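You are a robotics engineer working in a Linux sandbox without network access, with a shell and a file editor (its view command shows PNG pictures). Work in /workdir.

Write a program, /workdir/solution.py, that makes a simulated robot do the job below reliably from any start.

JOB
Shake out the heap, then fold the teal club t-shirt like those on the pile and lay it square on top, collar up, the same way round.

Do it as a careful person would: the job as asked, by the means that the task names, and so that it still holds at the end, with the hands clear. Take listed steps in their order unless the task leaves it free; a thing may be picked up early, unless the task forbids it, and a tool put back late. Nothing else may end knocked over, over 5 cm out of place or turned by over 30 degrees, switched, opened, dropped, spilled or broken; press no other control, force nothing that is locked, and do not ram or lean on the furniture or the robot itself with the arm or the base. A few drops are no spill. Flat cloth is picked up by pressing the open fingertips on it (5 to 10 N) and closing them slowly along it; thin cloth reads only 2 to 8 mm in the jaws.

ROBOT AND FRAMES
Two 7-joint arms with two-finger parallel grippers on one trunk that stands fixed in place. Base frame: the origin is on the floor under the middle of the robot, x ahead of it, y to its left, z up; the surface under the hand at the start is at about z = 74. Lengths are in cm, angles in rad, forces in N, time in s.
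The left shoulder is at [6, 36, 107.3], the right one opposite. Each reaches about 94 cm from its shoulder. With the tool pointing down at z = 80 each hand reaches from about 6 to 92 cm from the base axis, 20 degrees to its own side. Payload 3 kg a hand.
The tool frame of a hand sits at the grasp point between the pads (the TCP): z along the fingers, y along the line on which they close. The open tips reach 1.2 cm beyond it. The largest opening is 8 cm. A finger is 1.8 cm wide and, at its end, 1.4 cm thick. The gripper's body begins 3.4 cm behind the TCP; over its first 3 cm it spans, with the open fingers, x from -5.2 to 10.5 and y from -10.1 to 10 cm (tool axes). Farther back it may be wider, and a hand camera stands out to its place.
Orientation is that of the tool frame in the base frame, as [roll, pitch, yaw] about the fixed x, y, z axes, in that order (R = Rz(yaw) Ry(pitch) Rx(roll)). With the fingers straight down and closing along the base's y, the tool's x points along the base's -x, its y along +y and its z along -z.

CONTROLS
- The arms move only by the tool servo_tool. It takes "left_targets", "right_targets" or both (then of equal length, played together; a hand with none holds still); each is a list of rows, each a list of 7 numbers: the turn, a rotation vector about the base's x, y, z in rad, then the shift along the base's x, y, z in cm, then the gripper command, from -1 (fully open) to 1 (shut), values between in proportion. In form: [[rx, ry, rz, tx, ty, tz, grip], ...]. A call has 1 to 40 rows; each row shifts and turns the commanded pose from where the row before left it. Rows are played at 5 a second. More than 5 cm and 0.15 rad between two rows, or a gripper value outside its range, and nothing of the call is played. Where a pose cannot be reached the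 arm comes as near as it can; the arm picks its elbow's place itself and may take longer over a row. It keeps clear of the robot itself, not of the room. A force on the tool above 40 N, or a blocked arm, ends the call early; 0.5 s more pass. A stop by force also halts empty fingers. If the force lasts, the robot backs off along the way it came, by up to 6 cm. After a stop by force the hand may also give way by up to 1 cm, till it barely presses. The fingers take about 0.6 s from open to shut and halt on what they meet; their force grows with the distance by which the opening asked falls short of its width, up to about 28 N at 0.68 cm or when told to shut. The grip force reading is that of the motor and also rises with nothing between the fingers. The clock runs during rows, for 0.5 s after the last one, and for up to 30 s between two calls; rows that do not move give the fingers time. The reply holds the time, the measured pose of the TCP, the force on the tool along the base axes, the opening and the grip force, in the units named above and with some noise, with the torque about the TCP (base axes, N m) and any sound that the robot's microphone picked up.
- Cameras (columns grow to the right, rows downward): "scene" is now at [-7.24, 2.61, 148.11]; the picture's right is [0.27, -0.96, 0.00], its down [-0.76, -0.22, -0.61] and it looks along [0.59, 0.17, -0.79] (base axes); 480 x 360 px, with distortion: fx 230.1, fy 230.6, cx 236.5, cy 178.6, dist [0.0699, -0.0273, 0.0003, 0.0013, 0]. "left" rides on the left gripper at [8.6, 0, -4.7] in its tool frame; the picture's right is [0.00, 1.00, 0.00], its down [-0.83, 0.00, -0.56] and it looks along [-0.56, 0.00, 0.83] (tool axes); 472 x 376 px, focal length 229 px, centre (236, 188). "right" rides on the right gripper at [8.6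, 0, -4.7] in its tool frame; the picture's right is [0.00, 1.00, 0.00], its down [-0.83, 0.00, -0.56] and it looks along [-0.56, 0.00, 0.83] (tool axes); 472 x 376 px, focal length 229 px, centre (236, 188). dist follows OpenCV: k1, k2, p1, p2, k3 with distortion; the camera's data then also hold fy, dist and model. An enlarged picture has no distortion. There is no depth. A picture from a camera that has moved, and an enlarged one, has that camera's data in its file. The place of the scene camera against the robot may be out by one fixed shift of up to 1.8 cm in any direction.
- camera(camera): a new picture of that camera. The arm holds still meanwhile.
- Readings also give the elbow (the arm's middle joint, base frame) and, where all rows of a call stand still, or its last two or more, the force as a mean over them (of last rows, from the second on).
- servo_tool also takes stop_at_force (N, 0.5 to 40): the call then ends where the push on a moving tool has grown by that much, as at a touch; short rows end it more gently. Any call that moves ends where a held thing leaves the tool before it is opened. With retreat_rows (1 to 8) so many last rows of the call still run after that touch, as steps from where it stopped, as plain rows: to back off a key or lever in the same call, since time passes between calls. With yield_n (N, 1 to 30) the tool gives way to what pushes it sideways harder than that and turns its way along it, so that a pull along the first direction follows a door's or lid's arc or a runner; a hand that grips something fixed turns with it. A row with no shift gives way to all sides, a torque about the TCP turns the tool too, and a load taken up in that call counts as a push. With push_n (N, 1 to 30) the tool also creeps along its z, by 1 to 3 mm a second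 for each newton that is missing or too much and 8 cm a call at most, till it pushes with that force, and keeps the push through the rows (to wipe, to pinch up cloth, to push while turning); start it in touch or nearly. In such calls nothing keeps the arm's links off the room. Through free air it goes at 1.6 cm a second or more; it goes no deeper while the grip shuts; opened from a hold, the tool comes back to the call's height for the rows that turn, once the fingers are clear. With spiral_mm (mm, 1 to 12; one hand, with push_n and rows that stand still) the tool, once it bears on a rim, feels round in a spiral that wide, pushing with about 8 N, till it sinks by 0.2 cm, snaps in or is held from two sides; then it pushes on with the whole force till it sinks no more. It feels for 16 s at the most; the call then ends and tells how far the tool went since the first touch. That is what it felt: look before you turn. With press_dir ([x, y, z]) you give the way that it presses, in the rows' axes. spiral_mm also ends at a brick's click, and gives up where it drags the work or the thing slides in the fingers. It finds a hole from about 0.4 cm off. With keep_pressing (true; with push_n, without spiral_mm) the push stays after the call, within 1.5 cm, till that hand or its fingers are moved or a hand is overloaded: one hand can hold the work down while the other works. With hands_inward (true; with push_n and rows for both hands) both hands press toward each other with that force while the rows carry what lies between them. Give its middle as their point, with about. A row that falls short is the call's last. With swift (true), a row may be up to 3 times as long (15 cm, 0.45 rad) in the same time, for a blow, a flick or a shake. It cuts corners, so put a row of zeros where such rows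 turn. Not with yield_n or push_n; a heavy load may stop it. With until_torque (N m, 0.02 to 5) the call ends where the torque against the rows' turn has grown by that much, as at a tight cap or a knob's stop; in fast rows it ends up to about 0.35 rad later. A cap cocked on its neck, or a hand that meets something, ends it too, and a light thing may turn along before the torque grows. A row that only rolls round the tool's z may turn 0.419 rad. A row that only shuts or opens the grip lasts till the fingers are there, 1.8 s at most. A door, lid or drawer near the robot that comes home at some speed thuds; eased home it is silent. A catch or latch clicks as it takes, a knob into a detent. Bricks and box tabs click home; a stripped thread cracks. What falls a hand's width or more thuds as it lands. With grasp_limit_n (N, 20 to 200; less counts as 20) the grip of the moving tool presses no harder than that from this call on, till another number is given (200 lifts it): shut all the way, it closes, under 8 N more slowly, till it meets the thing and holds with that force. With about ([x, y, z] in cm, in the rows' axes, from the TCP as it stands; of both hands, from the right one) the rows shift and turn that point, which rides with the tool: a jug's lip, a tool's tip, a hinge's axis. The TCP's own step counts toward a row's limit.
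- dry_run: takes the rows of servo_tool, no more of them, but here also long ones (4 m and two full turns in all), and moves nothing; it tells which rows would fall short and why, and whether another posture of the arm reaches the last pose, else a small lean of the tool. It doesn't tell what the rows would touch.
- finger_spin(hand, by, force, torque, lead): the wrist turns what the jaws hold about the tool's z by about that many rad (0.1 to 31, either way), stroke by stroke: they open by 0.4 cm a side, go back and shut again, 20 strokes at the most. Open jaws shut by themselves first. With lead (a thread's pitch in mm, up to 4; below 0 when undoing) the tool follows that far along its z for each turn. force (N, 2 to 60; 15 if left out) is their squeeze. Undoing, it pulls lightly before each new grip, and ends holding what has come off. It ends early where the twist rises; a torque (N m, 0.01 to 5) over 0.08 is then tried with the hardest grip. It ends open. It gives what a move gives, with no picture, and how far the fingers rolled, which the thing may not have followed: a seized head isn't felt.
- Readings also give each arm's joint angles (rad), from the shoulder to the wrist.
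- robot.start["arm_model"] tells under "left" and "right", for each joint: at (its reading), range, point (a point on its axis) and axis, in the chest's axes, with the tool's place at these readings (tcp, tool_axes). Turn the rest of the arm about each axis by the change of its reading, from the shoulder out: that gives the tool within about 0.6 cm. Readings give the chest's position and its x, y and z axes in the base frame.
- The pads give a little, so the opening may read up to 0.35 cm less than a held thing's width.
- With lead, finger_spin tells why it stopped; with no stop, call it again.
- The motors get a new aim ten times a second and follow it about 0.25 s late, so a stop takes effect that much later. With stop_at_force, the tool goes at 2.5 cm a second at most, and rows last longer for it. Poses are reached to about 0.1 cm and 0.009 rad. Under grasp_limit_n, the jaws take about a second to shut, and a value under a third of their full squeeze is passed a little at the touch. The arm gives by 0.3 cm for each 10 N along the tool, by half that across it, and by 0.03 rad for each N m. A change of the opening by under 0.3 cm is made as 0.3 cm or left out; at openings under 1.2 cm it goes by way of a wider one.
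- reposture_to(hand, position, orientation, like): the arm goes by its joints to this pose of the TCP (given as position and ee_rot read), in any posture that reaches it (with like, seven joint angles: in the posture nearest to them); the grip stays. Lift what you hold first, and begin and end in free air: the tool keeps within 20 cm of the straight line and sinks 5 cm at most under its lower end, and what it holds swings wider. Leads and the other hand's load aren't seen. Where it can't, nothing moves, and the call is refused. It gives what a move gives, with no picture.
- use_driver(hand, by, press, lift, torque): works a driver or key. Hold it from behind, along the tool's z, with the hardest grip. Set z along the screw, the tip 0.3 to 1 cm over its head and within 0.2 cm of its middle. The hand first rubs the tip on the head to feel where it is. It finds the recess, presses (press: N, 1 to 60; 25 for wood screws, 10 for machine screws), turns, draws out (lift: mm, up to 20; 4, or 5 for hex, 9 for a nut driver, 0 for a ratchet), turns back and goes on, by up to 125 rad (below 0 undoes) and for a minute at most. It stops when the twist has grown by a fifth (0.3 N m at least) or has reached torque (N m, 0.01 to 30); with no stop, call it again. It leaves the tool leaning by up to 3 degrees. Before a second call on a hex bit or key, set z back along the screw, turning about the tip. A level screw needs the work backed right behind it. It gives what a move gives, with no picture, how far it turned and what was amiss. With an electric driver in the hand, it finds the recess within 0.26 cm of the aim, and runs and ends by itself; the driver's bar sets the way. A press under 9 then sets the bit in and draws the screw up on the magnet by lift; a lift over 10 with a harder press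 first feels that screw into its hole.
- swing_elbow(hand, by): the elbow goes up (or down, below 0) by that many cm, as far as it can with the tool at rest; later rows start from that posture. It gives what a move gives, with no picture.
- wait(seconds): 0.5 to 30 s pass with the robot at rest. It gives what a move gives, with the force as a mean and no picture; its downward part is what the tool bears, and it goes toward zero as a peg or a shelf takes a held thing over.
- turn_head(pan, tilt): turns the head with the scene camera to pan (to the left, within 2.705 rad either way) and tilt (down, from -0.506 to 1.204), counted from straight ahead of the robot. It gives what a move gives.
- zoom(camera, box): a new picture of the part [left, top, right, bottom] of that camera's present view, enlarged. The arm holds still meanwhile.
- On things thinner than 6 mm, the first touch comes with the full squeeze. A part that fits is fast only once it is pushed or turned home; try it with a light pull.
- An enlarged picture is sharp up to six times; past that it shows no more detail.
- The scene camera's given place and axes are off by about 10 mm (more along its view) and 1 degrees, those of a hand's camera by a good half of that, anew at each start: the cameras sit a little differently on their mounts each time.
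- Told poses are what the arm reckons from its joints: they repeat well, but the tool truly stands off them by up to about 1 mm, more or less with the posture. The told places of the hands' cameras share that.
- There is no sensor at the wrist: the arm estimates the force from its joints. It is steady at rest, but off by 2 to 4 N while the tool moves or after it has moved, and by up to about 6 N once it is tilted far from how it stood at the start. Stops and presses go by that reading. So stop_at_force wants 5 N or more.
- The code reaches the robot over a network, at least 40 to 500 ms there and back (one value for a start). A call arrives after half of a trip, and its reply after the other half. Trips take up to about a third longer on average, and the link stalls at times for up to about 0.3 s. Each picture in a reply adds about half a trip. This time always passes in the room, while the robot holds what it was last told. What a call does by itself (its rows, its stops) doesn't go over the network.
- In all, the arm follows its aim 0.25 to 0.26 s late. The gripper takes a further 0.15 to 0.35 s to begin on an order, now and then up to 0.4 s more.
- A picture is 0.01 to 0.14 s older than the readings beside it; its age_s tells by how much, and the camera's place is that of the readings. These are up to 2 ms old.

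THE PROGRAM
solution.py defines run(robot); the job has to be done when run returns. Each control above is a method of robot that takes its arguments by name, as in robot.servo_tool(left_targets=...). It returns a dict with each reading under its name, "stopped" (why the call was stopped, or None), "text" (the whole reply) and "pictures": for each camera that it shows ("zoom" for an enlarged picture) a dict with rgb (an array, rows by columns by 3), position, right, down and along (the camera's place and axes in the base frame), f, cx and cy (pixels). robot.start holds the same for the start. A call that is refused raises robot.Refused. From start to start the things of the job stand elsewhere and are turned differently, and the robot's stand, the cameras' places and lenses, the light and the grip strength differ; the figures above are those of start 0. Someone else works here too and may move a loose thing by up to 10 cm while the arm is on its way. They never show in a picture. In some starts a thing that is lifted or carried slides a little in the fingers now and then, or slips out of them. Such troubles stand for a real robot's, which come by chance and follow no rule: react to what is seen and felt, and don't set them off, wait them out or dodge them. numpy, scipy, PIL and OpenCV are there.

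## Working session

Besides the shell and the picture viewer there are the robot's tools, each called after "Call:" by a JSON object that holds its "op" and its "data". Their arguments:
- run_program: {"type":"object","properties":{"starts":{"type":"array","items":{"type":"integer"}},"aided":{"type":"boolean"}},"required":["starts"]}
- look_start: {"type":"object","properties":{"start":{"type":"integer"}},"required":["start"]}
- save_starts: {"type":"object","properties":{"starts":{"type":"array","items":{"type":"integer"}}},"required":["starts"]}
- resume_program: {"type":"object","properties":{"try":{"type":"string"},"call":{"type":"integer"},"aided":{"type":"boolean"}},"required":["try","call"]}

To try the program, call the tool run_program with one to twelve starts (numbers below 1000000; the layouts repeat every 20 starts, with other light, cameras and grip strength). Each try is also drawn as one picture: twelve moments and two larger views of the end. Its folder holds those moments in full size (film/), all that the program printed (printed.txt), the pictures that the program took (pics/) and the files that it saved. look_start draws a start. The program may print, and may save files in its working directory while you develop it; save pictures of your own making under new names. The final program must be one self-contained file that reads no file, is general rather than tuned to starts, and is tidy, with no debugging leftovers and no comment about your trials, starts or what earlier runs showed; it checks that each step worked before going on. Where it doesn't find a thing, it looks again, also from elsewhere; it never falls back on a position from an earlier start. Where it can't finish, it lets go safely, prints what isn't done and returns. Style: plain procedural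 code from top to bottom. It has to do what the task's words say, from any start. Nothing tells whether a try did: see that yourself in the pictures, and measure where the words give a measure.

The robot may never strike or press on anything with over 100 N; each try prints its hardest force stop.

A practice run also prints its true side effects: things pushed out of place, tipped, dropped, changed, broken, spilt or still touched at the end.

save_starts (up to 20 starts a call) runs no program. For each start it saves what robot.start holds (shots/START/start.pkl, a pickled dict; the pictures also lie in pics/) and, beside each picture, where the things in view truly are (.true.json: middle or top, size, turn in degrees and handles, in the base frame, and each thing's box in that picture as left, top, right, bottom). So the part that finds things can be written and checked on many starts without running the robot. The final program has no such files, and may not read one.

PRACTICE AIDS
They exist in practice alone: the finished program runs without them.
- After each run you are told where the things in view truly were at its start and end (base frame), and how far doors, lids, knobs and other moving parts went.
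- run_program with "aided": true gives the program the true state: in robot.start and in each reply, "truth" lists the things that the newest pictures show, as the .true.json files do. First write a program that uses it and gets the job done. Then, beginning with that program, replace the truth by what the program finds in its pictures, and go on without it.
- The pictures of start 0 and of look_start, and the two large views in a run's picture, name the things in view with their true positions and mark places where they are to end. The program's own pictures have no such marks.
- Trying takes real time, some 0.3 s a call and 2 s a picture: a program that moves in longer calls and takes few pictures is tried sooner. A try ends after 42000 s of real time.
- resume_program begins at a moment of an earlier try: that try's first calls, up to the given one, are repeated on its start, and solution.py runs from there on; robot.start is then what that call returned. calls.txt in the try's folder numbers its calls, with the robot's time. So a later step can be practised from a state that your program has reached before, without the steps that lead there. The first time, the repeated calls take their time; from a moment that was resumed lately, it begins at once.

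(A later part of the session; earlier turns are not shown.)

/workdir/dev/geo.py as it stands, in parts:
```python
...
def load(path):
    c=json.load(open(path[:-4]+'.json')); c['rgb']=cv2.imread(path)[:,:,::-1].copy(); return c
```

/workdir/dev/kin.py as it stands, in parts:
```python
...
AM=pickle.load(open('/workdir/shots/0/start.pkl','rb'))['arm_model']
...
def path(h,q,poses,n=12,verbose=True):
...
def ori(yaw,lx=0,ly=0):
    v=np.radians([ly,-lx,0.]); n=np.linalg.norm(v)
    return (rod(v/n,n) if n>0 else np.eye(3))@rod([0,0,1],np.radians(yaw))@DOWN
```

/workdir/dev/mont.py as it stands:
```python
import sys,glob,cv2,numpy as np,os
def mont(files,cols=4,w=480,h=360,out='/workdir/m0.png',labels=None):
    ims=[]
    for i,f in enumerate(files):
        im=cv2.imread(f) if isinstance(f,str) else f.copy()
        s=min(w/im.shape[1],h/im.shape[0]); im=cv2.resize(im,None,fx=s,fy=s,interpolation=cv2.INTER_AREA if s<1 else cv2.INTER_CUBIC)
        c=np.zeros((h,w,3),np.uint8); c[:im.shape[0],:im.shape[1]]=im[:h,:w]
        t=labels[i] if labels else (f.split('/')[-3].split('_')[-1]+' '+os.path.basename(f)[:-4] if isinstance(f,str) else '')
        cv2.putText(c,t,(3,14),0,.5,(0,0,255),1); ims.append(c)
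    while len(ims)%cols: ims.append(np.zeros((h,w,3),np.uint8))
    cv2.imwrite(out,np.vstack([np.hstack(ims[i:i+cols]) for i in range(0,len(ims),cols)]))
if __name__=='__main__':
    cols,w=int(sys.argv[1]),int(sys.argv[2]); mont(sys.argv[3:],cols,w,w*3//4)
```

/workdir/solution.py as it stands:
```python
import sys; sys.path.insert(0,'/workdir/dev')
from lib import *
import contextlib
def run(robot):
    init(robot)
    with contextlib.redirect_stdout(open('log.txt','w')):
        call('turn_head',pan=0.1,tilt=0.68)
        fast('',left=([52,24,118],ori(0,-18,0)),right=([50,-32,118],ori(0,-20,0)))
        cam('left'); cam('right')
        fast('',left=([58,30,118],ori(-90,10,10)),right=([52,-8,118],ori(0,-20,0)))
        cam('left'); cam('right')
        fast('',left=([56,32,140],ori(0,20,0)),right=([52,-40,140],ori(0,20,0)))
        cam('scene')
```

View /workdir/m0.png

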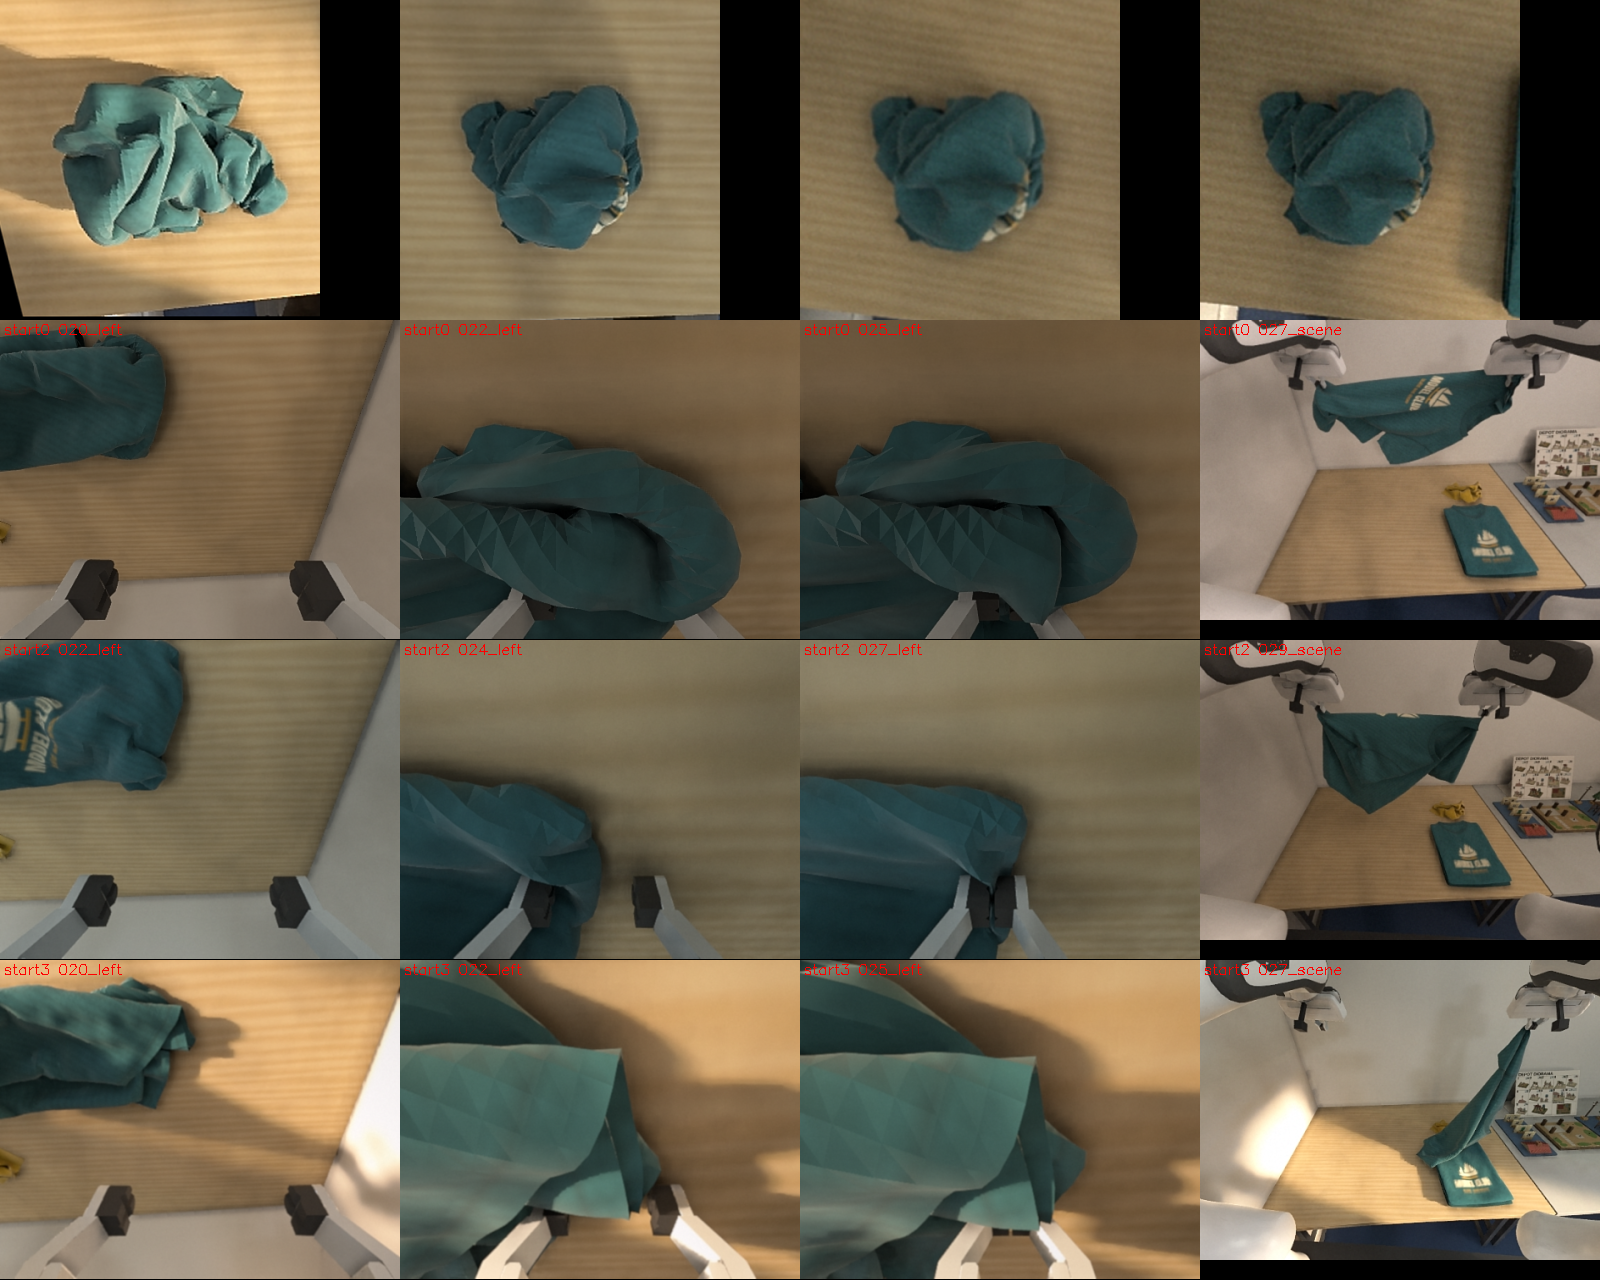

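```bash
cd /workdir; cat > dev/t3.py <<'E'
import sys; sys.path.insert(0,'dev')
from kin import *
print(np.round(AM['left']['range'],2).tolist())
qL=np.array([0.052,-0.499,0.038,2.552,0.021,1.089,0.075]); qR=np.array([0.215,0.049,0.08,1.943,-0.003,1.15,0.297])
def car(h,p,yaw):
    s=np.array([6,36 if h=='left' else -36]); d=np.array(p[:2])-s; r=np.linalg.norm(d); d=d/r
    el=np.clip((p[2]-110)*1.2,0,70)+np.clip((r-65)*1.2,0,25)
    return (p,ori(yaw,el*d[0],el*d[1]))
print('L'); q=path('left',qL,[([50,18,120],ori(0,-25,0)),([52,38,108],ori(-90)),([47,-3,82],ori(-90)),([47,-3,76],ori(-90)),car('left',[52,5,112],-90),car('left',[52,5,160],-90),car('left',[52,42,136],-90),car('left',[52,42,95],-90),car('left',[52,25,112],-90),([62,42,135],ori(-90,30,15)),([75,42,122],ori(-90,25,15)),([32,42,84],ori(-90,-15,20)),([50,18,120],ori(0,-25,0)),([76,10,76],ori(-90)),([75,25,110],ori(-90,20,0)),([88,44,138],ori(-90,55,20)),([54,44,107],ori(-90,10,25)),([20,44,77],ori(-90,-35,25)),([36,44,78],ori(-90,0,25)),([50,18,120],ori(0,-25,0)),([64,45,76],ori(-90,0,25))])
print('R'); q=path('right',qR,[([48,-30,118],ori(0,-20,0)),([47,10,81],ori(45)),car('right',[47,15,160],90),car('right',[47,-27,136],90),car('right',[47,-27,95],90),car('right',[50,-20,115],90),([52,-15,108],ori(90)),([52,14,76],ori(90)),([62,-35,135],ori(90,30,-10)),([75,-35,122],ori(90,25,-10)),([32,-35,84],ori(90,-15,-10)),([60,-30,110],ori(90,10,0)),([88,-20,138],ori(90,55,0)),([20,-20,77],ori(90,-35,0)),([36,-20,78],ori(90,0,0)),([48,-30,118],ori(0,-20,0)),([66,-20,76],ori(90)),([48,-30,118],ori(0,-20,0)),([66,-20,76],ori(-90)),([88,-20,138],ori(-90,55,0)),([20,-20,77],ori(-90,-35,0))])
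E
python3 dev/t3.py
```

```text
[[-2.86, 2.86], [-1.73, 1.73], [-2.86, 2.86], [0.1, 3.04], [-2.86, 2.86], [-0.58, 3.12], [-3.65, 2.08]]
L
left [ 50  18 120] err 0.1 end 0.0 q [0.15 0.01 0.17 1.69 0.14 1.86 0.34] elbow [ 14.  33. 139.] wrist [ 51.  21. 142.] ymax 37
left [ 52  38 108] err 0.0 end 0.0 q [ 0.09 -0.27 -0.13  2.34 -0.04  1.07 -1.58] elbow [  6.  37. 140.] wrist [ 43.  38. 129.] ymax 38
left [47 -3 82] err 0.0 end 0.0 q [ 0.54  0.47  0.21  2.15 -0.19  0.53 -0.68] elbow [ 24.  23. 132.] wrist [ 41.   4. 103.] ymax 37
left [47 -3 76] err 0.0 end 0.0 q [ 0.58  0.62  0.16  2.12 -0.23  0.42 -0.65] elbow [ 26.  21. 128.] wrist [42.  4. 97.] ymax 36
left [ 52   5 112] err 0.0 end 0.0 q [ 0.36 -0.04  0.23  1.99  0.01  1.14 -0.98] elbow [ 12.  32. 139.] wrist [ 44.  10. 132.] ymax 36
left [ 52   5 160] err 0.0 end 0.0 q [ 0.35 -0.23  0.19  1.38  0.09  0.93 -1.02] elbow [  6.  34. 140.] wrist [ 33.  17. 163.] ymax 39
left [ 52  42 136] err 0.0 end 0.0 q [ 0.14 -0.57 -0.19  2.06 -0.16  1.1  -1.58] elbow [ -4.  39. 138.] wrist [ 34.  41. 149.] ymax 41
left [52 42 95] err 0.0 end 0.0 q [ 0.18 -0.07 -0.31  2.49 -0.03  0.71 -1.68] elbow [ 12.  37. 139.] wrist [ 43.  41. 116.] ymax 42
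left [ 52  25 112] err 0.1 end 0.1 q [ 0.33 -0.29 -0.08  2.26 -0.03  1.12 -1.31] elbow [  5.  37. 140.] wrist [ 43.  27. 132.] ymax 41
left [ 62  42 135] err 0.0 end 0.0 q [ 0.18 -0.27 -0.19  1.84 -0.34  1.05 -1.5 ] elbow [  6.  38. 140.] wrist [ 44.  38. 148.] ymax 40
left [ 75  42 122] err 0.0 end 0.0 q [ 0.16  0.16 -0.22  1.64 -0.25  0.9  -1.51] elbow [ 19.  36. 137.] wrist [ 58.  38. 137.] ymax 40
left [32 42 84] err 0.0 end 0.0 q [ 0.11 -0.14 -0.22  2.95 -0.67  0.68 -1.08] elbow [ 10.  37. 140.] wrist [ 30.  39. 106.] ymax 39
left [ 50  18 120] err 0.0 end 0.0 q [0.27 0.01 0.05 1.69 0.14 1.86 0.33] elbow [ 14.  33. 139.] wrist [ 51.  21. 142.] ymax 38
left [76 10 76] err 0.0 end 0.0 q [ 0.22  1.06  0.19  1.23 -0.22  0.86 -1.11] elbow [ 36.  28. 116.] wrist [68. 14. 97.] ymax 36
left [ 75  25 110] err 0.0 end 0.0 q [-0.02  0.28  0.21  1.74 -0.16  0.79 -1.31] elbow [ 22.  35. 136.] wrist [ 60.  27. 127.] ymax 36
left [ 88  44 138] err 0.0 end 0.0 q [-0.1   0.52  0.05  0.97 -0.42  0.69 -1.46] elbow [ 29.  38. 131.] wrist [ 66.  40. 142.] ymax 41
left [ 54  44 107] err 0.0 end 0.0 q [-0.09 -0.26  0.03  2.43 -0.57  0.85 -1.27] elbow [  6.  36. 140.] wrist [ 42.  38. 125.] ymax 41
left [20 44 77] err 0.0 end 0.0 q [-0.17  0.19 -0.02  2.99 -0.83  0.72 -0.91] elbow [ 20.  38. 137.] wrist [26. 40. 98.] ymax 40
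left [36 44 78] err 0.1 end 0.0 q [-0.15  0.18 -0.09  2.81 -1.47  0.41 -0.37] elbow [ 19.  39. 137.] wrist [ 33.  43. 100.] ymax 43
left [ 50  18 120] err 0.1 end 0.0 q [0.08 0.01 0.24 1.69 0.14 1.86 0.34] elbow [ 14.  33. 139.] wrist [ 51.  21. 142.] ymax 39
left [64 45 76] err 0.0 end 0.0 q [-0.12  0.66  0.02  1.99 -0.85  0.62 -0.94] elbow [ 32.  39. 127.] wrist [57. 41. 97.] ymax 41
R
right [ 48 -30 118] err 0.0 end 0.0 q [ 0.14 -0.2  -0.01  1.97  0.04  1.72  0.12] elbow [  8. -36. 140.] wrist [ 47. -31. 140.] ymax 37
right [47 10 81] err 0.0 end 0.0 q [ 0.6   0.61  0.25  1.95 -0.25  0.61  0.22] elbow [ 25. -20. 129.] wrist [ 42.   3. 102.] ymax 37
right [ 47  15 160] err 0.0 end 0.0 q [ 0.59  0.16  0.37  0.93 -0.1   1.   -0.64] elbow [ 15. -26. 137.] wrist [ 33.  -3. 163.] ymax 38
right [ 47 -27 136] err 0.0 end 0.0 q [ 0.29 -0.69 -0.04  2.15 -0.05  1.13 -1.32] elbow [ -7. -40. 137.] wrist [ 29. -31. 149.] ymax 42
right [ 47 -27  95] err 0.0 end 0.0 q [ 0.3  -0.19 -0.08  2.63 -0.02  0.7  -1.34] elbow [  8. -36. 140.] wrist [ 38. -29. 116.] ymax 42
right [ 50 -20 115] err 0.0 end 0.0 q [ 0.35 -0.35 -0.    2.26 -0.    1.12 -1.22] elbow [  3. -37. 140.] wrist [ 40. -24. 135.] ymax 40
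right [ 52 -15 108] err 0.0 end 0.0 q [ 0.38 -0.13  0.05  2.2   0.01  1.08 -1.15] elbow [ 10. -34. 140.] wrist [ 44. -19. 129.] ymax 40
right [52 14 76] err 0.0 end 0.0 q [ 0.71  0.85  0.13  1.63 -0.16  0.66 -0.65] elbow [ 27. -16. 122.] wrist [47.  7. 97.] ymax 37
right [ 62 -35 135] err 0.0 end 0.0 q [ 0.37 -0.27 -0.24  1.82 -0.32  1.09 -1.38] elbow [  6. -38. 140.] wrist [ 44. -34. 149.] ymax 39
right [ 75 -35 122] err 0.0 end 0.0 q [ 0.33  0.17 -0.3   1.63 -0.17  0.93 -1.45] elbow [ 19. -34. 137.] wrist [ 58. -33. 137.] ymax 39
right [ 32 -35  84] err 0.0 end 0.0 q [ 0.36 -0.17 -0.3   2.97 -0.34  0.64 -1.19] elbow [  9. -37. 140.] wrist [ 30. -34. 106.] ymax 39
right [ 60 -30 110] err 0.0 end 0.0 q [ 0.45 -0.13 -0.33  2.18 -0.08  0.91 -1.4 ] elbow [ 10. -37. 140.] wrist [ 48. -31. 129.] ymax 39
right [ 88 -20 138] err 0.0 end 0.0 q [ 0.37  0.65 -0.3   0.75  0.    0.81 -1.35] elbow [ 31. -29. 128.] wrist [ 66. -22. 143.] ymax 37
right [ 20 -20  77] err 0.0 end 0.0 q [ 0.93  0.19 -0.22  2.9   0.71  0.68 -1.56] elbow [ 16. -26. 137.] wrist [ 25. -20.  99.] ymax 41
right [ 36 -20  78] err 0.1 end 0.0 q [ 0.93  0.23 -0.28  2.83  0.65  0.1  -1.56] elbow [ 17. -25. 136.] wrist [ 27. -20.  99.] ymax 36
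right [ 48 -30 118] err 0.1 end 0.0 q [ 0.99 -0.29 -0.76  1.96 -0.1   1.73  0.28] elbow [  9. -42. 139.] wrist [ 47. -32. 140.] ymax 47
right [ 66 -20  76] err 0.0 end 0.0 q [ 0.66  0.77 -0.4   1.88  0.51  0.59 -1.64] elbow [ 30. -22. 125.] wrist [ 57. -19.  97.] ymax 42
right [ 48 -30 118] err 0.0 end 0.0 q [ 1.11 -0.32 -0.86  1.96 -0.14  1.73  0.32] elbow [  9. -43. 139.] wrist [ 47. -33. 140.] ymax 45
right [ 66 -20  76] err 0.0 end 0.0 q [ 0.93  0.9  -0.7   1.85  0.86  0.73  1.31] elbow [ 27. -16. 122.] wrist [ 58. -18.  97.] ymax 44
right [ 88 -20 138] err 0.0 end 0.0 q [ 0.66  0.84 -1.1   0.71  0.76  0.91  1.58] elbow [ 31. -26. 126.] wrist [ 66. -20. 143.] ymax 36
right [ 20 -20  77] err 0.1 end 0.0 q [ 1.99  0.54 -1.11  2.84  1.14  1.05  1.29] elbow [  5. -15. 133.] wrist [ 25. -18.  99.] ymax 36
```

```bash
cd /workdir; cat > dev/tail.py <<'E'


# ---- development wrapper ----
import contextlib, time, sys, traceback, pickle
TRUTH = {}
COUNT = [0]


def note(*a):
    print(*a, file=sys.__stdout__, flush=True)
    print('  #', *a, flush=True)


def show(name, im, *pts):
    im = np.ascontiguousarray(np.clip(im, 0, 255).astype(np.uint8))
    for p, c in zip(pts, [(255, 0, 0), (255, 255, 0), (0, 0, 255), (255, 0, 255)] * 3):
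        for q in np.reshape(p, (-1, 2)):
            cv2.circle(im, tuple(int(v) for v in to_pixels(q)), 2 if np.size(p) < 40 else 0, c, -1)
    cv2.imwrite(f'd{COUNT[0]:03d}_{name}.png', im[..., ::-1])


class Spy:
    def __init__(self, robot):
        self.robot, self.start, self.Refused = robot, robot.start, robot.Refused

    def __getattr__(self, name):
        def call(**kw):
            t = time.time()
            r = getattr(self.robot, name)(**kw)
            COUNT[0] += 1
            who = '/'.join(f.name for f in traceback.extract_stack()[-6:-1] if f.name not in ('run', 'job', 'move', 'play', 'act', '<module>'))
            n = len(kw.get('left_targets') or kw.get('right_targets') or [])
            s = f"[{COUNT[0]}] {name} {who} rows {n} real {time.time()-t:.0f} t {r.get('t')} {r.get('stopped') or ''}"
            if name not in ('camera', 'zoom', 'dry_run', 'turn_head'):
                for h in ('left', 'right'):
                    s += f"\n     {h[0]} {np.round(r[h+'_position'],1)} w {r[h+'_width']} F {r[h+'_ft_force']} elb {np.round(r[h+'_elbow'])} q {np.round(r[h+'_joint angles'],2)}"
            for th in r.get('truth') or []:
                TRUTH[th['name']] = th
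                if 'teal' in th['name']:
                    s += f"\n     TRUE {th['own_corners']} neck {th['neck']} open {th['lies_open']} top {th['top_z']}"
            print(s, flush=True)
            return r
        return call


job = run


def run(robot):
    t = time.time()
    with contextlib.redirect_stdout(open('log.txt', 'w')):
        try:
            job(Spy(robot))
        except Exception:
            note(traceback.format_exc()[-700:])
        note('calls', COUNT[0], 'sim', now.get('t'), 'real', round(time.time() - t))
E
cat > dev/build.sh <<'E'
#!/bin/bash
cd /workdir
if [ "$1" = final ]; then grep -v '#D$' dev/sol.py > solution.py; else cat dev/sol.py dev/tail.py $1 > solution.py; fi
python3 -c "import ast;ast.parse(open('solution.py').read())" && wc -l solution.py
E
chmod +x dev/build.sh
cat > dev/sol.py <<'E'
"""Shake out a heaped t-shirt, fold it like those on the pile and lay it on top.

Lengths are in cm and angles in degrees. A hand's way point is
(x, y, z, yaw, lean toward +x, lean toward +y) in the base frame.
"""
import cv2
import numpy as np
from scipy.spatial.transform import Rotation

TABLE_Z = 74.0
HANDS = ("left", "right")
OTHER = {"left": "right", "right": "left"}
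SIDE = {"left": 1, "right": -1}
INWARD = {"left": -90, "right": 90}     # yaw at which a hand's camera faces the other hand
OPEN, HALF_OPEN, SHUT = -1.0, 0.0, 1.0
LOOKOUT = {"left": (50, 18, 120, 0, -25, 0), "right": (48, -30, 118, 0, -20, 0)}
WALL_GAP = 8.0                          # the nearest that a hand comes to the table's left edge

SCALE = 4                               # pixels per cm in a plan view
PLAN = np.stack(np.meshgrid(110 - (np.arange(100 * SCALE) + 0.5) / SCALE,
                            70 - (np.arange(140 * SCALE) + 0.5) / SCALE, indexing="ij"), -1)

now = {}        # the latest readings
jaws = {}       # the latest grip command of each hand
table = {}      # its near left corner, its yaw, and its axes "ahead" and "left"
pile = {}       # centre, yaw, axes, size and height of the top shirt of the pile


class Lost(Exception):
    """A step did not work: the shirt has to be looked at anew."""


# ---------------------------------------------------------------- geometry

def heading(degrees):
    return np.array([np.cos(np.radians(degrees)), np.sin(np.radians(degrees))])


def bearing(vector):
    return np.degrees(np.arctan2(vector[1], vector[0]))


def unit(vector):
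    return vector / np.linalg.norm(vector)


def on_table(ahead, left):
    """Base x, y of a place given from the table's near left corner."""
    return table["corner"] + ahead * table["ahead"] + left * table["left"]


def table_coordinates(points):
    return (points - table["corner"]) @ np.array([table["ahead"], table["left"]]).T


# ---------------------------------------------------------------- moving

def act(control, **arguments):
    reply = control(**arguments)
    now.update(reply)
    return reply


def position(hand):
    return np.array(now[hand + "_position"], float)


def holds(hand):
    return jaws[hand] == SHUT and now[hand + "_width"] > 0.06


def orientation(yaw, lean_x, lean_y):
    lean = Rotation.from_rotvec([lean_y, -lean_x, 0], degrees=True)
    return lean * Rotation.from_euler("xyz", [180, 0, 180 + yaw], degrees=True)


def carrying(hand, x, y, z, yaw=None):
    """A way point with the tool leaning outward as far as height and reach call for."""
    out = np.array([x - 6, y - 36 * SIDE[hand]])
    lean = np.clip((z - 110) * 1.2, 0, 70) + np.clip((np.linalg.norm(out) - 65) * 1.2, 0, 25)
    return (x, y, z, INWARD[hand] if yaw is None else yaw, *(lean * unit(out)))


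def play(robot, rows, **options):
    """Play the rows of one or both hands; tell why they stopped early, if they did."""
    for first in range(0, len(next(iter(rows.values()))), 40):
        targets = {hand + "_targets": part[first:first + 40] for hand, part in rows.items()}
        stopped = act(robot.servo_tool, **targets, **options)["stopped"]
        if stopped:
            return stopped
    return None


def move(robot, paths, step=9.0, **options):
    """Lead the hands together through their way points, at most `step` cm a row.

    A seventh number in a way point is a new grip command. A way point that is given
    twice makes a row at rest.
    """
    swift = step > 5
    poses = {hand: (position(hand), Rotation.from_euler("xyz", now[hand + "_ee_rot"]))
             for hand in paths}
    rows = {hand: [] for hand in paths}
    for index in range(max(map(len, paths.values()))):
        changes, count = {}, 1
        for hand, path in paths.items():
            point = path[min(index, len(path) - 1)]
            goal = np.array(point[:3], float), orientation(*point[3:6])
            turn, shift = (goal[1] * poses[hand][1].inv()).as_rotvec(), goal[0] - poses[hand][0]
            count = max(count, np.linalg.norm(shift) / step,
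                        np.linalg.norm(turn) / (0.3 if swift else 0.14))
            changes[hand], poses[hand] = np.r_[turn, shift], goal
            if len(point) > 6:
                jaws[hand] = point[6]
        count = int(np.ceil(count))
        for hand, change in changes.items():
            rows[hand] += [[*(change / count).tolist(), float(jaws[hand])]] * count
    return play(robot, rows, **options, **({"swift": True} if swift else {}))


def shake(robot, hands):
    strokes = [-10, 0, 10, 0] * 2
    play(robot, {hand: [[0, 0, 0, 0, 0, z, jaws[hand]] for z in strokes] for hand in hands},
         swift=True)


def let_go(robot, hands, grip=HALF_OPEN):
    jaws.update({hand: grip for hand in hands})
    play(robot, {hand: [[0, 0, 0, 0, 0, 0, grip]] for hand in hands})


def pinch(robot, places, grip=HALF_OPEN, height=TABLE_Z):
    """Press the open fingertips on the cloth at (x, y, yaw, lean x, lean y) and close them."""
    paths = {}
    for hand, (x, y, *angles) in places.items():
        paths[hand] = []
        for above in (9, 9, 5, 2.3):
            tip = np.array([x, y, height + 1.2])
            back = orientation(*angles).apply([0, 0, 1.2 - above])
            paths[hand].append((*(tip + back), *angles, grip))
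    move(robot, paths)
    closing = [grip] * 3 + np.linspace(grip, SHUT, 6)[1:].tolist()
    jaws.update({hand: SHUT for hand in places})
    play(robot, {hand: [[0, 0, 0, 0, 0, 0, g] for g in closing] for hand in places}, push_n=7)
    note('pinch', {h[0]: (position(h).round(1).tolist(), now[h + '_width']) for h in places})  #D
    return all(holds(hand) for hand in places)


# ---------------------------------------------------------------- seeing

def photo(robot, camera):
    return act(robot.camera, camera=camera)["pictures"][camera]


def sample(picture, points):
    """The picture's colours at an array of 3-D points, and which of them are in view."""
    rays = points - np.asarray(picture["position"])
    depth = np.maximum(rays @ np.asarray(picture["along"]), 1e-3)
    u, v = rays @ np.asarray(picture["right"]) / depth, rays @ np.asarray(picture["down"]) / depth
    if picture.get("dist") is not None:
        square = np.minimum(u * u + v * v, 2.5)
        stretch = 1 + picture["dist"][0] * square + picture["dist"][1] * square ** 2
        u, v = u * stretch, v * stretch
    u = (picture["f"] * u + picture["cx"]).astype(np.float32)
    v = (picture.get("fy", picture["f"]) * v + picture["cy"]).astype(np.float32)
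    rgb = np.asarray(picture["rgb"], np.float32)
    seen = (u > 0) & (u < rgb.shape[1] - 1) & (v > 0) & (v < rgb.shape[0] - 1)
    return cv2.remap(rgb, u, v, cv2.INTER_LINEAR), seen


def at_height(points, z):
    return np.concatenate([points, np.full_like(points[..., :1], z)], -1)


def plan_view(picture, z=TABLE_Z + 0.5):
    """The picture redrawn as seen from straight above, true to scale at height z."""
    return sample(picture, at_height(PLAN, z))[0]


def to_pixels(points):
    return ((np.array([110, 70]) - points) * SCALE - 0.5)[..., ::-1]


def polygon_mask(points):
    corners = np.round(to_pixels(np.asarray(points)) * 8).astype(np.int32)
    return cv2.fillPoly(np.zeros(PLAN.shape[:2], np.uint8), [corners], 1, shift=3)


def morph(mask, operation, size):
    pixels = int(size * SCALE) | 1
    disc = cv2.getStructuringElement(cv2.MORPH_ELLIPSE, (pixels, pixels))
    return cv2.morphologyEx(mask.astype(np.uint8), operation, disc)


def teal(rgb):
    red, green, blue = cv2.GaussianBlur(rgb, (0, 0), 0.8).transpose(2, 0, 1)
    return ((green - red) / (green + red + 10) > 0.07) & ((blue - green) / (green + blue + 10) < 0.08)


def blobs(mask):
    """The separate pieces of a mask with their holes filled, the largest first."""
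    outlines = cv2.findContours(mask.astype(np.uint8), cv2.RETR_EXTERNAL, cv2.CHAIN_APPROX_NONE)[0]
    outlines = sorted(outlines, key=cv2.contourArea, reverse=True)
    return [cv2.drawContours(np.zeros(mask.shape, np.uint8), [outline], 0, 1, -1)
            for outline in outlines if cv2.contourArea(outline) > 20 * SCALE ** 2]


def area(mask):
    return np.count_nonzero(mask) / SCALE ** 2


def printed(rgb, mask):
    """The light print inside the outline of a shirt."""
    inside = morph(mask, cv2.MORPH_ERODE, 2) > 0
    return inside & ~teal(rgb) & (rgb[..., 0] > np.median(rgb[..., 0][mask > 0]) + 25)


def find_table(pictures):
    """Find the near and the left edge of the table top, which is warmer in colour than the room."""
    ahead, left = np.arange(5, 90, 0.5), np.arange(-50, 80, 0.5)
    best = -np.inf
    for yaw in np.arange(-15, 15.1, 0.5):
        points = ahead[:, None, None] * heading(yaw) + left[None, :, None] * heading(yaw + 90)
        near = side = 0
        for picture in pictures:
            rgb, seen = sample(picture, at_height(points, TABLE_Z))
            warm = (rgb[..., 0] - rgb[..., 2]) / (rgb[..., 0] + rgb[..., 2] + 30)
            warm[~seen | teal(rgb)] = np.nan
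            near = near + np.nansum(np.clip(warm[3:] - warm[:-3], -0.1, 0.15)[:70], 1)
            side = side + np.nansum(np.clip(warm[:, :-3] - warm[:, 3:], -0.05, 0.1), 0)
        near = np.convolve(near, [1, 2, 1], "same")
        side = np.convolve(side * (left[:-3] > 30), [1, 2, 1], "same")
        if near.max() + side.max() > best:
            best = near.max() + side.max()
            table.update(yaw=yaw, ahead=heading(yaw), left=heading(yaw + 90))
            table["corner"] = ((ahead[near.argmax()] + 0.75) * heading(yaw)
                               + (left[side.argmax()] + 0.75) * heading(yaw + 90))
    table["mask"] = polygon_mask([on_table(a, b) for a, b in ((0, 0), (78, 0), (78, -118), (0, -118))])


def rectangle(mask):
    """The smallest rectangle round a mask: centre, two axes and its size along them."""
    centre, size, angle = cv2.minAreaRect(PLAN[mask > 0].astype(np.float32))
    return np.array(centre), np.array([heading(angle), heading(angle + 90)]), np.array(size)


def find_pile(picture, z):
    """Find the top shirt of the pile: a teal rectangle with the print toward its folded end."""
    rgb = plan_view(picture, z)
    solid = sum(blobs(teal(rgb)), np.zeros(PLAN.shape[:2], np.uint8))
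    for core in blobs(morph(solid, cv2.MORPH_OPEN, 12)):
        mask = morph(solid & morph(core, cv2.MORPH_DILATE, 6), cv2.MORPH_OPEN, 1)
        centre, axes, size = rectangle(mask)
        motif = printed(rgb, mask)
        if area(mask) > max(500, 0.85 * size.prod()) and area(motif) > 30:
            ahead = axes[size.argmax()]
            ahead = ahead * np.sign((centre - PLAN[motif].mean(0)) @ ahead)
            yaw = bearing(ahead)
            pile.update(centre=centre, yaw=yaw, ahead=ahead, left=heading(yaw + 90), z=z,
                        length=size.max(), width=size.min())
            return True
    return False


def pile_corners(margin):
    along, across = pile["length"] / 2 + margin, pile["width"] / 2 + margin
    return np.array([pile["centre"] + i * along * pile["ahead"] + j * across * pile["left"]
                     for i, j in ((1, 1), (1, -1), (-1, -1), (-1, 1))])


def pile_height(first, second):
    """The height at which two pictures of the pile from different places agree."""
    points = PLAN[polygon_mask(pile_corners(-2)) > 0][None, ::3]
    heights = np.arange(TABLE_Z, TABLE_Z + 16, 0.2)
    agreement = [np.corrcoef([sample(picture, at_height(points, z))[0][0, :, 0]
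                              for picture in (first, second)])[0, 1] for z in heights]
    return heights[np.argmax(agreement)]


def find_shirt(picture, z=TABLE_Z + 0.5):
    """The plan view and the outline of the shirt where it lies on the table beside the pile."""
    rgb, eye, corners = plan_view(picture, z), np.asarray(picture["position"]), pile_corners(1.5)
    shadow = [eye[:2] + (corners - eye[:2]) * (eye[2] - z) / (eye[2] - level)
              for level in (TABLE_Z, pile["z"])]
    hidden = polygon_mask(cv2.convexHull(np.vstack(shadow).astype(np.float32))[:, 0])
    mask = morph(teal(rgb) & (table["mask"] > 0) & (hidden == 0), cv2.MORPH_OPEN, 0.7)
    pieces = blobs(morph(mask, cv2.MORPH_CLOSE, 1))
    if not pieces:
        raise Lost("the shirt is not in sight")
    return rgb, pieces[0]


def hanging_outline(picture, start, end):
    """The teal outline on the upright plane between two places; its rows run down from there."""
    along = np.arange(0, np.linalg.norm(end[:2] - start[:2]), 1 / SCALE)
    line = at_height(start[:2] + along[:, None] * unit(end[:2] - start[:2]), start[2])
    drop = np.arange(0, start[2] - TABLE_Z, 1 / SCALE)
    rgb = sample(picture, line[None] - drop[:, None, None] * np.array([0, 0, 1]))[0]
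    show('hang', rgb)  #D
    pieces = blobs(morph(teal(rgb), cv2.MORPH_CLOSE, 1.5))
    if not pieces:
        raise Lost("nothing hangs from the hand")
    return min(pieces[:2], key=lambda piece: np.nonzero(piece)[0].mean())


# ---------------------------------------------------------------- steps

def survey(robot):
    """Measure the table and the pile with the hand cameras."""
    move(robot, {"left": [(*LOOKOUT["left"], OPEN)], "right": [(*LOOKOUT["right"], OPEN)]})
    pictures = [photo(robot, hand) for hand in HANDS]
    find_table(pictures)
    if not find_pile(pictures[1], TABLE_Z + 4):
        raise Lost("no pile")
    views = []
    for offset in (-10, 10):
        move(robot, {"right": [(*(pile["centre"] + [2, offset]), 114, 0, -20, 0)]})
        views.append(photo(robot, "right"))
    find_pile(views[1], pile_height(*views))
    note('table', table['corner'].round(1), table['yaw'], 'pile', {k: np.round(v, 1).tolist() for k, v in pile.items() if k not in ('ahead', 'left')})  #D
    act(robot.turn_head, pan=0.1, tilt=0.5)


def overview(robot, z=TABLE_Z + 0.5):
    move(robot, {"left": [LOOKOUT["left"]]})
    return find_shirt(photo(robot, "left"), z)


def standby(hand):
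    return (55, 38 if hand == "left" else -28, 108, INWARD[hand], 0, 0)


def grab_heap(robot):
    """Take the top of the heap with the right hand."""
    for height in (81, 78):
        rgb, mask = overview(robot, height - 1)
        x, y = PLAN.reshape(-1, 2)[cv2.distanceTransform(mask, cv2.DIST_L2, 5).argmax()]
        show('heap', rgb, (x, y))  #D
        above, down = (x, y, 96, 60, 0, 0, OPEN), (x, y, height, 60, 0, 0)
        move(robot, {"left": [standby("left")],
                     "right": [(x, y - 15, 105, 60, 0, 0), above, down, down] + [(*down, SHUT)] * 5})
        if holds("right"):
            return
        move(robot, {"right": [above, LOOKOUT["right"]]})
    raise Lost("the heap could not be gripped")


def hang(robot, hand):
    """Let the shirt hang from this hand alone, shake it, and tell how long it hangs."""
    other = OTHER[hand]
    x, y = (55, 3) if hand == "left" else (47, 15)
    top = carrying(hand, x, y, 161)
    if jaws[other] == SHUT:
        halfway = carrying(hand, 55, 10 * SIDE[hand], 112)
        beside = carrying(other, 55, 22 * SIDE[other], 114)
        move(robot, {hand: [halfway], other: [beside] + [(*beside, OPEN)] * 3}, step=8)
    move(robot, {hand: [top], other: [standby(other)]}, step=8)
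    shake(robot, [hand])
    if not holds(hand):
        raise Lost("the shirt slipped from the hand")
    outline = hanging_outline(photo(robot, "scene"), np.array([x, y + 18, 161]), np.array([x, y - 18, 161]))
    return np.nonzero(outline)[0].max() / SCALE


def trail(robot, hand, length):
    """Draw the hanging shirt's lowest part over the table, so that its tip lies straight."""
    x, y, _ = position(hand)
    z, other = TABLE_Z + length, OTHER[hand]
    start = carrying(hand, x, y, min(z + 7, 161))
    end = carrying(hand, x + 2, y + 38 if hand == "left" else y - 42, z - 19)
    closer = (52, 19 * SIDE[other] + 4, 106, INWARD[other], 0, 0, OPEN)
    move(robot, {hand: [start, end], other: [standby(other), closer]}, step=7)


def take_tip(robot, hand):
    """Pinch the end of the shirt that points to this hand's side."""
    for inset in (2.0, 3.5):
        rgb, mask = find_shirt(photo(robot, hand))
        points = PLAN[mask > 0]
        reach = points[:, 1] * SIDE[hand]
        tip = points[reach > reach.max() - 0.5].mean(0)
        inward = unit(points[np.linalg.norm(points - tip, axis=1) < 6].mean(0) - tip)
        yaw = INWARD[hand] + np.clip(bearing(inward) - INWARD[hand], -40, 40)
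        x, y = tip + inset * inward
        show('tip', rgb, tip, (x, y))  #D
        if pinch(robot, {hand: (x, y, yaw, 0, 0)}, grip=-0.5):
            photo(robot, hand)  #D
            return
        move(robot, {hand: [(x, y, 85, yaw, 0, 0, OPEN),
                            (x, y + 15 * SIDE[hand], 106, INWARD[hand], 0, 0)]})
    raise Lost("the tip of the shirt could not be pinched")


def pair(ahead, z, span, lean):
    """Way points for two hands that hold the shirt between them, the left one near the wall."""
    return {"left": (*on_table(ahead, -WALL_GAP), z, table["yaw"] - 90, lean, 25),
            "right": (*on_table(ahead, -WALL_GAP - span), z, table["yaw"] + 90, lean, 0)}


def move_pair(robot, stations, step=8):
    points = [pair(*station) for station in stations]
    move(robot, {hand: [point[hand] for point in points] for hand in HANDS}, step)
    if not all(map(holds, HANDS)):
        raise Lost("the shirt slipped from a hand")


def stretch(robot, guess):
    """Lift the shirt between both hands, draw it taut, and tell the span."""
    between = {hand: [carrying(hand, 58, 8 + 0.3 * guess * SIDE[hand], 112)] for hand in HANDS}
    high = pair(42, 138, guess - 6, 35)
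    move(robot, {hand: between[hand] + [high[hand]] for hand in HANDS}, step=8)
    move(robot, {"right": [pair(42, 138, guess + 9, 35)["right"]]}, step=1, stop_at_force=5)
    if not all(map(holds, HANDS)):
        raise Lost("the shirt slipped from a hand")
    span = np.linalg.norm(position("left") - position("right"))
    note('stretch', round(guess, 1), '->', round(span, 1), now['left_ft_force'], now['right_ft_force'])  #D
    return span - 2


def hem_is_right(robot):
    """A hem corner tapers toward the hand; at the other end, collar and shoulder hang deep."""
    left, right = position("left"), position("right")
    outline = hanging_outline(photo(robot, "scene"), left + 8 * unit(left - right) + [0, 0, 6], right + 8 * unit(right - left) + [0, 0, 6])
    depth = outline.sum(0) / SCALE
    depth = depth[depth > 1]
    end = 16 * SCALE
    note('profile', depth[::12].round().astype(int).tolist())  #D
    own = np.array(TRUTH['teal club t-shirt']['own_corners'])  #D
    d = [np.linalg.norm(own - p, axis=1).round().tolist() for p in (left, right)]  #D
    note('hem right?', depth[-end:].mean().round(1), '<', depth[:end].mean().round(1), 'true', d)  #D
    return min(d[1][:2]) < min(d[0][:2])  #D
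    return depth[-end:].mean() < depth[:end].mean()


def take_diagonal(robot):
    """Go from lowest point to lowest point till the right hand has a hem corner and the left
    hand the opposite sleeve. Tell the span between them."""
    grab_heap(robot)
    hand = "right"
    for _ in range(6):
        length = hang(robot, hand)
        note('hang', hand, length)  #D
        trail(robot, hand, length)
        hand = OTHER[hand]
        take_tip(robot, hand)
        if length < 68:
            continue
        span = stretch(robot, length)
        if span < 72:
            continue
        move_pair(robot, [(42, 138, span, 35)])
        if hem_is_right(robot):
            return span
        beside = carrying("right", 58, -15, 120)
        move(robot, {"left": [carrying("left", 58, 35, 125)], "right": [beside] + [(*beside, OPEN)] * 3}, step=8)
        move(robot, {"left": [carrying("left", 56, 36, 104), (52, 2, 77, -90, 0, 0)], "right": [standby("right")]}, step=7)
        let_go(robot, ["left"], OPEN)
        move(robot, {"left": [(52, 2, 90, -90, 0, 0), standby("left")], "right": [standby("right"), (52, -15, 106, 90, 0, 0)]})
        hand = "right"
        take_tip(robot, hand)
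    raise Lost("the shirt did not hang out")


def take_shoulder(robot, span):
    """Lay the diagonal down and move the left hand from the sleeve to the shoulder over the hem corner."""
    shake(robot, HANDS)
    move_pair(robot, [(54, 127, span, 30), (6, 85, span, -15)], step=7)
    let_go(robot, ["left"], OPEN)
    move(robot, {"left": [(*on_table(20, -15), 105, -60, -10, 15)]})
    rgb, mask = overview(robot)
    edge = PLAN[(mask > 0) & (morph(mask, cv2.MORPH_ERODE, 0.7) == 0)]
    distance = np.linalg.norm(at_height(edge, TABLE_Z) - position("right"), axis=1)
    ring = edge[abs(distance - 62) < 1]
    if not len(ring):
        raise Lost("no shoulder in sight")
    shoulder = ring[table_coordinates(ring)[:, 0].argmax()]
    points = PLAN[mask > 0]
    inward = unit(points[np.linalg.norm(points - shoulder, axis=1) < 5].mean(0) - shoulder)
    x, y = shoulder + 1.5 * inward
    show('shoulder', rgb, shoulder, (x, y), position('right')[:2])  #D
    if not pinch(robot, {"left": (x, y, np.clip((bearing(inward) + 360) % 360 - 360, -160, -60), 0, 0)}):
        raise Lost("the shoulder could not be pinched")
    photo(robot, 'left')  #D
    return stretch(robot, 62)


def lay_flat(robot, span):
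    """Swing the hanging shirt out and draw it over the table toward the robot."""
    move_pair(robot, [(64, 138, span, 55), (32, 105, span, 10), (-1, 77, span, -30)], step=8)
    let_go(robot, HANDS)
    move(robot, {hand: [pair(12, 100, span, -15)[hand], LOOKOUT[hand]] for hand in HANDS})


def run(robot):
    now.update(robot.start)
    jaws.update(left=OPEN, right=OPEN)
    survey(robot)
    span = take_diagonal(robot)
    span = take_shoulder(robot, span)
    move_pair(robot, [(42, 138, span, 35)])
    shake(robot, HANDS)
    photo(robot, 'scene')  #D
    lay_flat(robot, span)
    rgb, mask = overview(robot)
    show('flat', rgb)  #D
    photo(robot, 'right')  #D
E
dev/build.sh; cat > dev/t4.py <<'E'
import sys; sys.path.insert(0,'dev')
import glob,json,numpy as np,cv2,geo,time
from sol import *
from mont import mont
ims=[]
for s in (3,7,8,9,13,14,17,19):
    tr=json.load(open(f'shots/{s}/pics/000_scene.true.json'))['things']
    top=max([t for t in tr if 'folded' in t['name']],key=lambda t:t['centre'][2])
    L=geo.load(sorted(glob.glob(f'runs/007_start{s}/pics/*_left.png'))[1]); R=[geo.load(f) for f in sorted(glob.glob(f'runs/007_start{s}/pics/*_right.png'))[1:]]
    t=time.time(); find_table([L,R[0]]); ok=find_pile(R[0],78); z=pile_height(*R); ok2=find_pile(R[0],z)
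    print(s,round(time.time()-t,1),table['corner'].round(1),table['yaw'],ok,ok2,round(z,1),(pile['centre']-top['centre'][:2]).round(1),round(pile['yaw']-top['yaw']-90,1),round(pile['length'],1),round(pile['width'],1),table_coordinates(pile_corners(0))[[0,3]].round(1).tolist())
    rgb,m=find_shirt(L,80); im=np.maximum(plan_view(L,74)*(PLAN[...,1:]>-15),plan_view(R[0],74)*(PLAN[...,1:]<=-15)).astype(np.uint8).copy()
    for k,c in ((table['mask'],(255,0,0)),(m,(255,255,0)),(polygon_mask(pile_corners(0)),(0,0,255))): cv2.drawContours(im,cv2.findContours(k,0,1)[0],-1,c,1)
    ims.append(im[...,::-1])
mont(ims,4,448,320)
E
python3 dev/t4.py
```

```text
562 solution.py
3 0.4 [18.7 58.8] 5.5 True True 77.4 [-1.  -0.5] 0.3 35.0 28.1 [[37.6, -76.0], [2.7, -78.3]]
7 0.3 [20.8 55. ] 2.0 True True 77.0 [-0.6 -0.3] 0.4 35.3 27.8 [[38.4, -76.0], [3.1, -76.8]]
8 0.3 [34.9 56.7] -7.5 True True 77.6 [-1.2 -0.7] 0.8 34.9 27.6 [[38.6, -76.0], [3.7, -77.4]]
9 0.3 [32.2 50.9] -6.5 True True 76.8 [-0.3  0.4] 1.4 35.1 28.0 [[38.1, -67.9], [3.1, -69.7]]
13 0.3 [25.7 53.3] -1.0 True True 77.2 [-0.7 -0.8] 1.0 35.0 27.8 [[38.6, -78.0], [3.6, -78.6]]
14 0.3 [23.7 57.7] 1.0 True True 78.0 [-0.6 -0.3] 1.1 35.1 27.9 [[38.3, -76.0], [3.2, -77.9]]
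17 0.3 [20.8 55. ] 2.0 True True 78.6 [-0.2 -0.5] -0.9 35.1 27.7 [[39.7, -75.3], [4.5, -75.3]]
19 0.3 [25.2 53.3] -1.0 True True 76.8 [-0.2 -0.5] 0.0 34.8 27.8 [[38.3, -76.0], [3.5, -76.6]]
```

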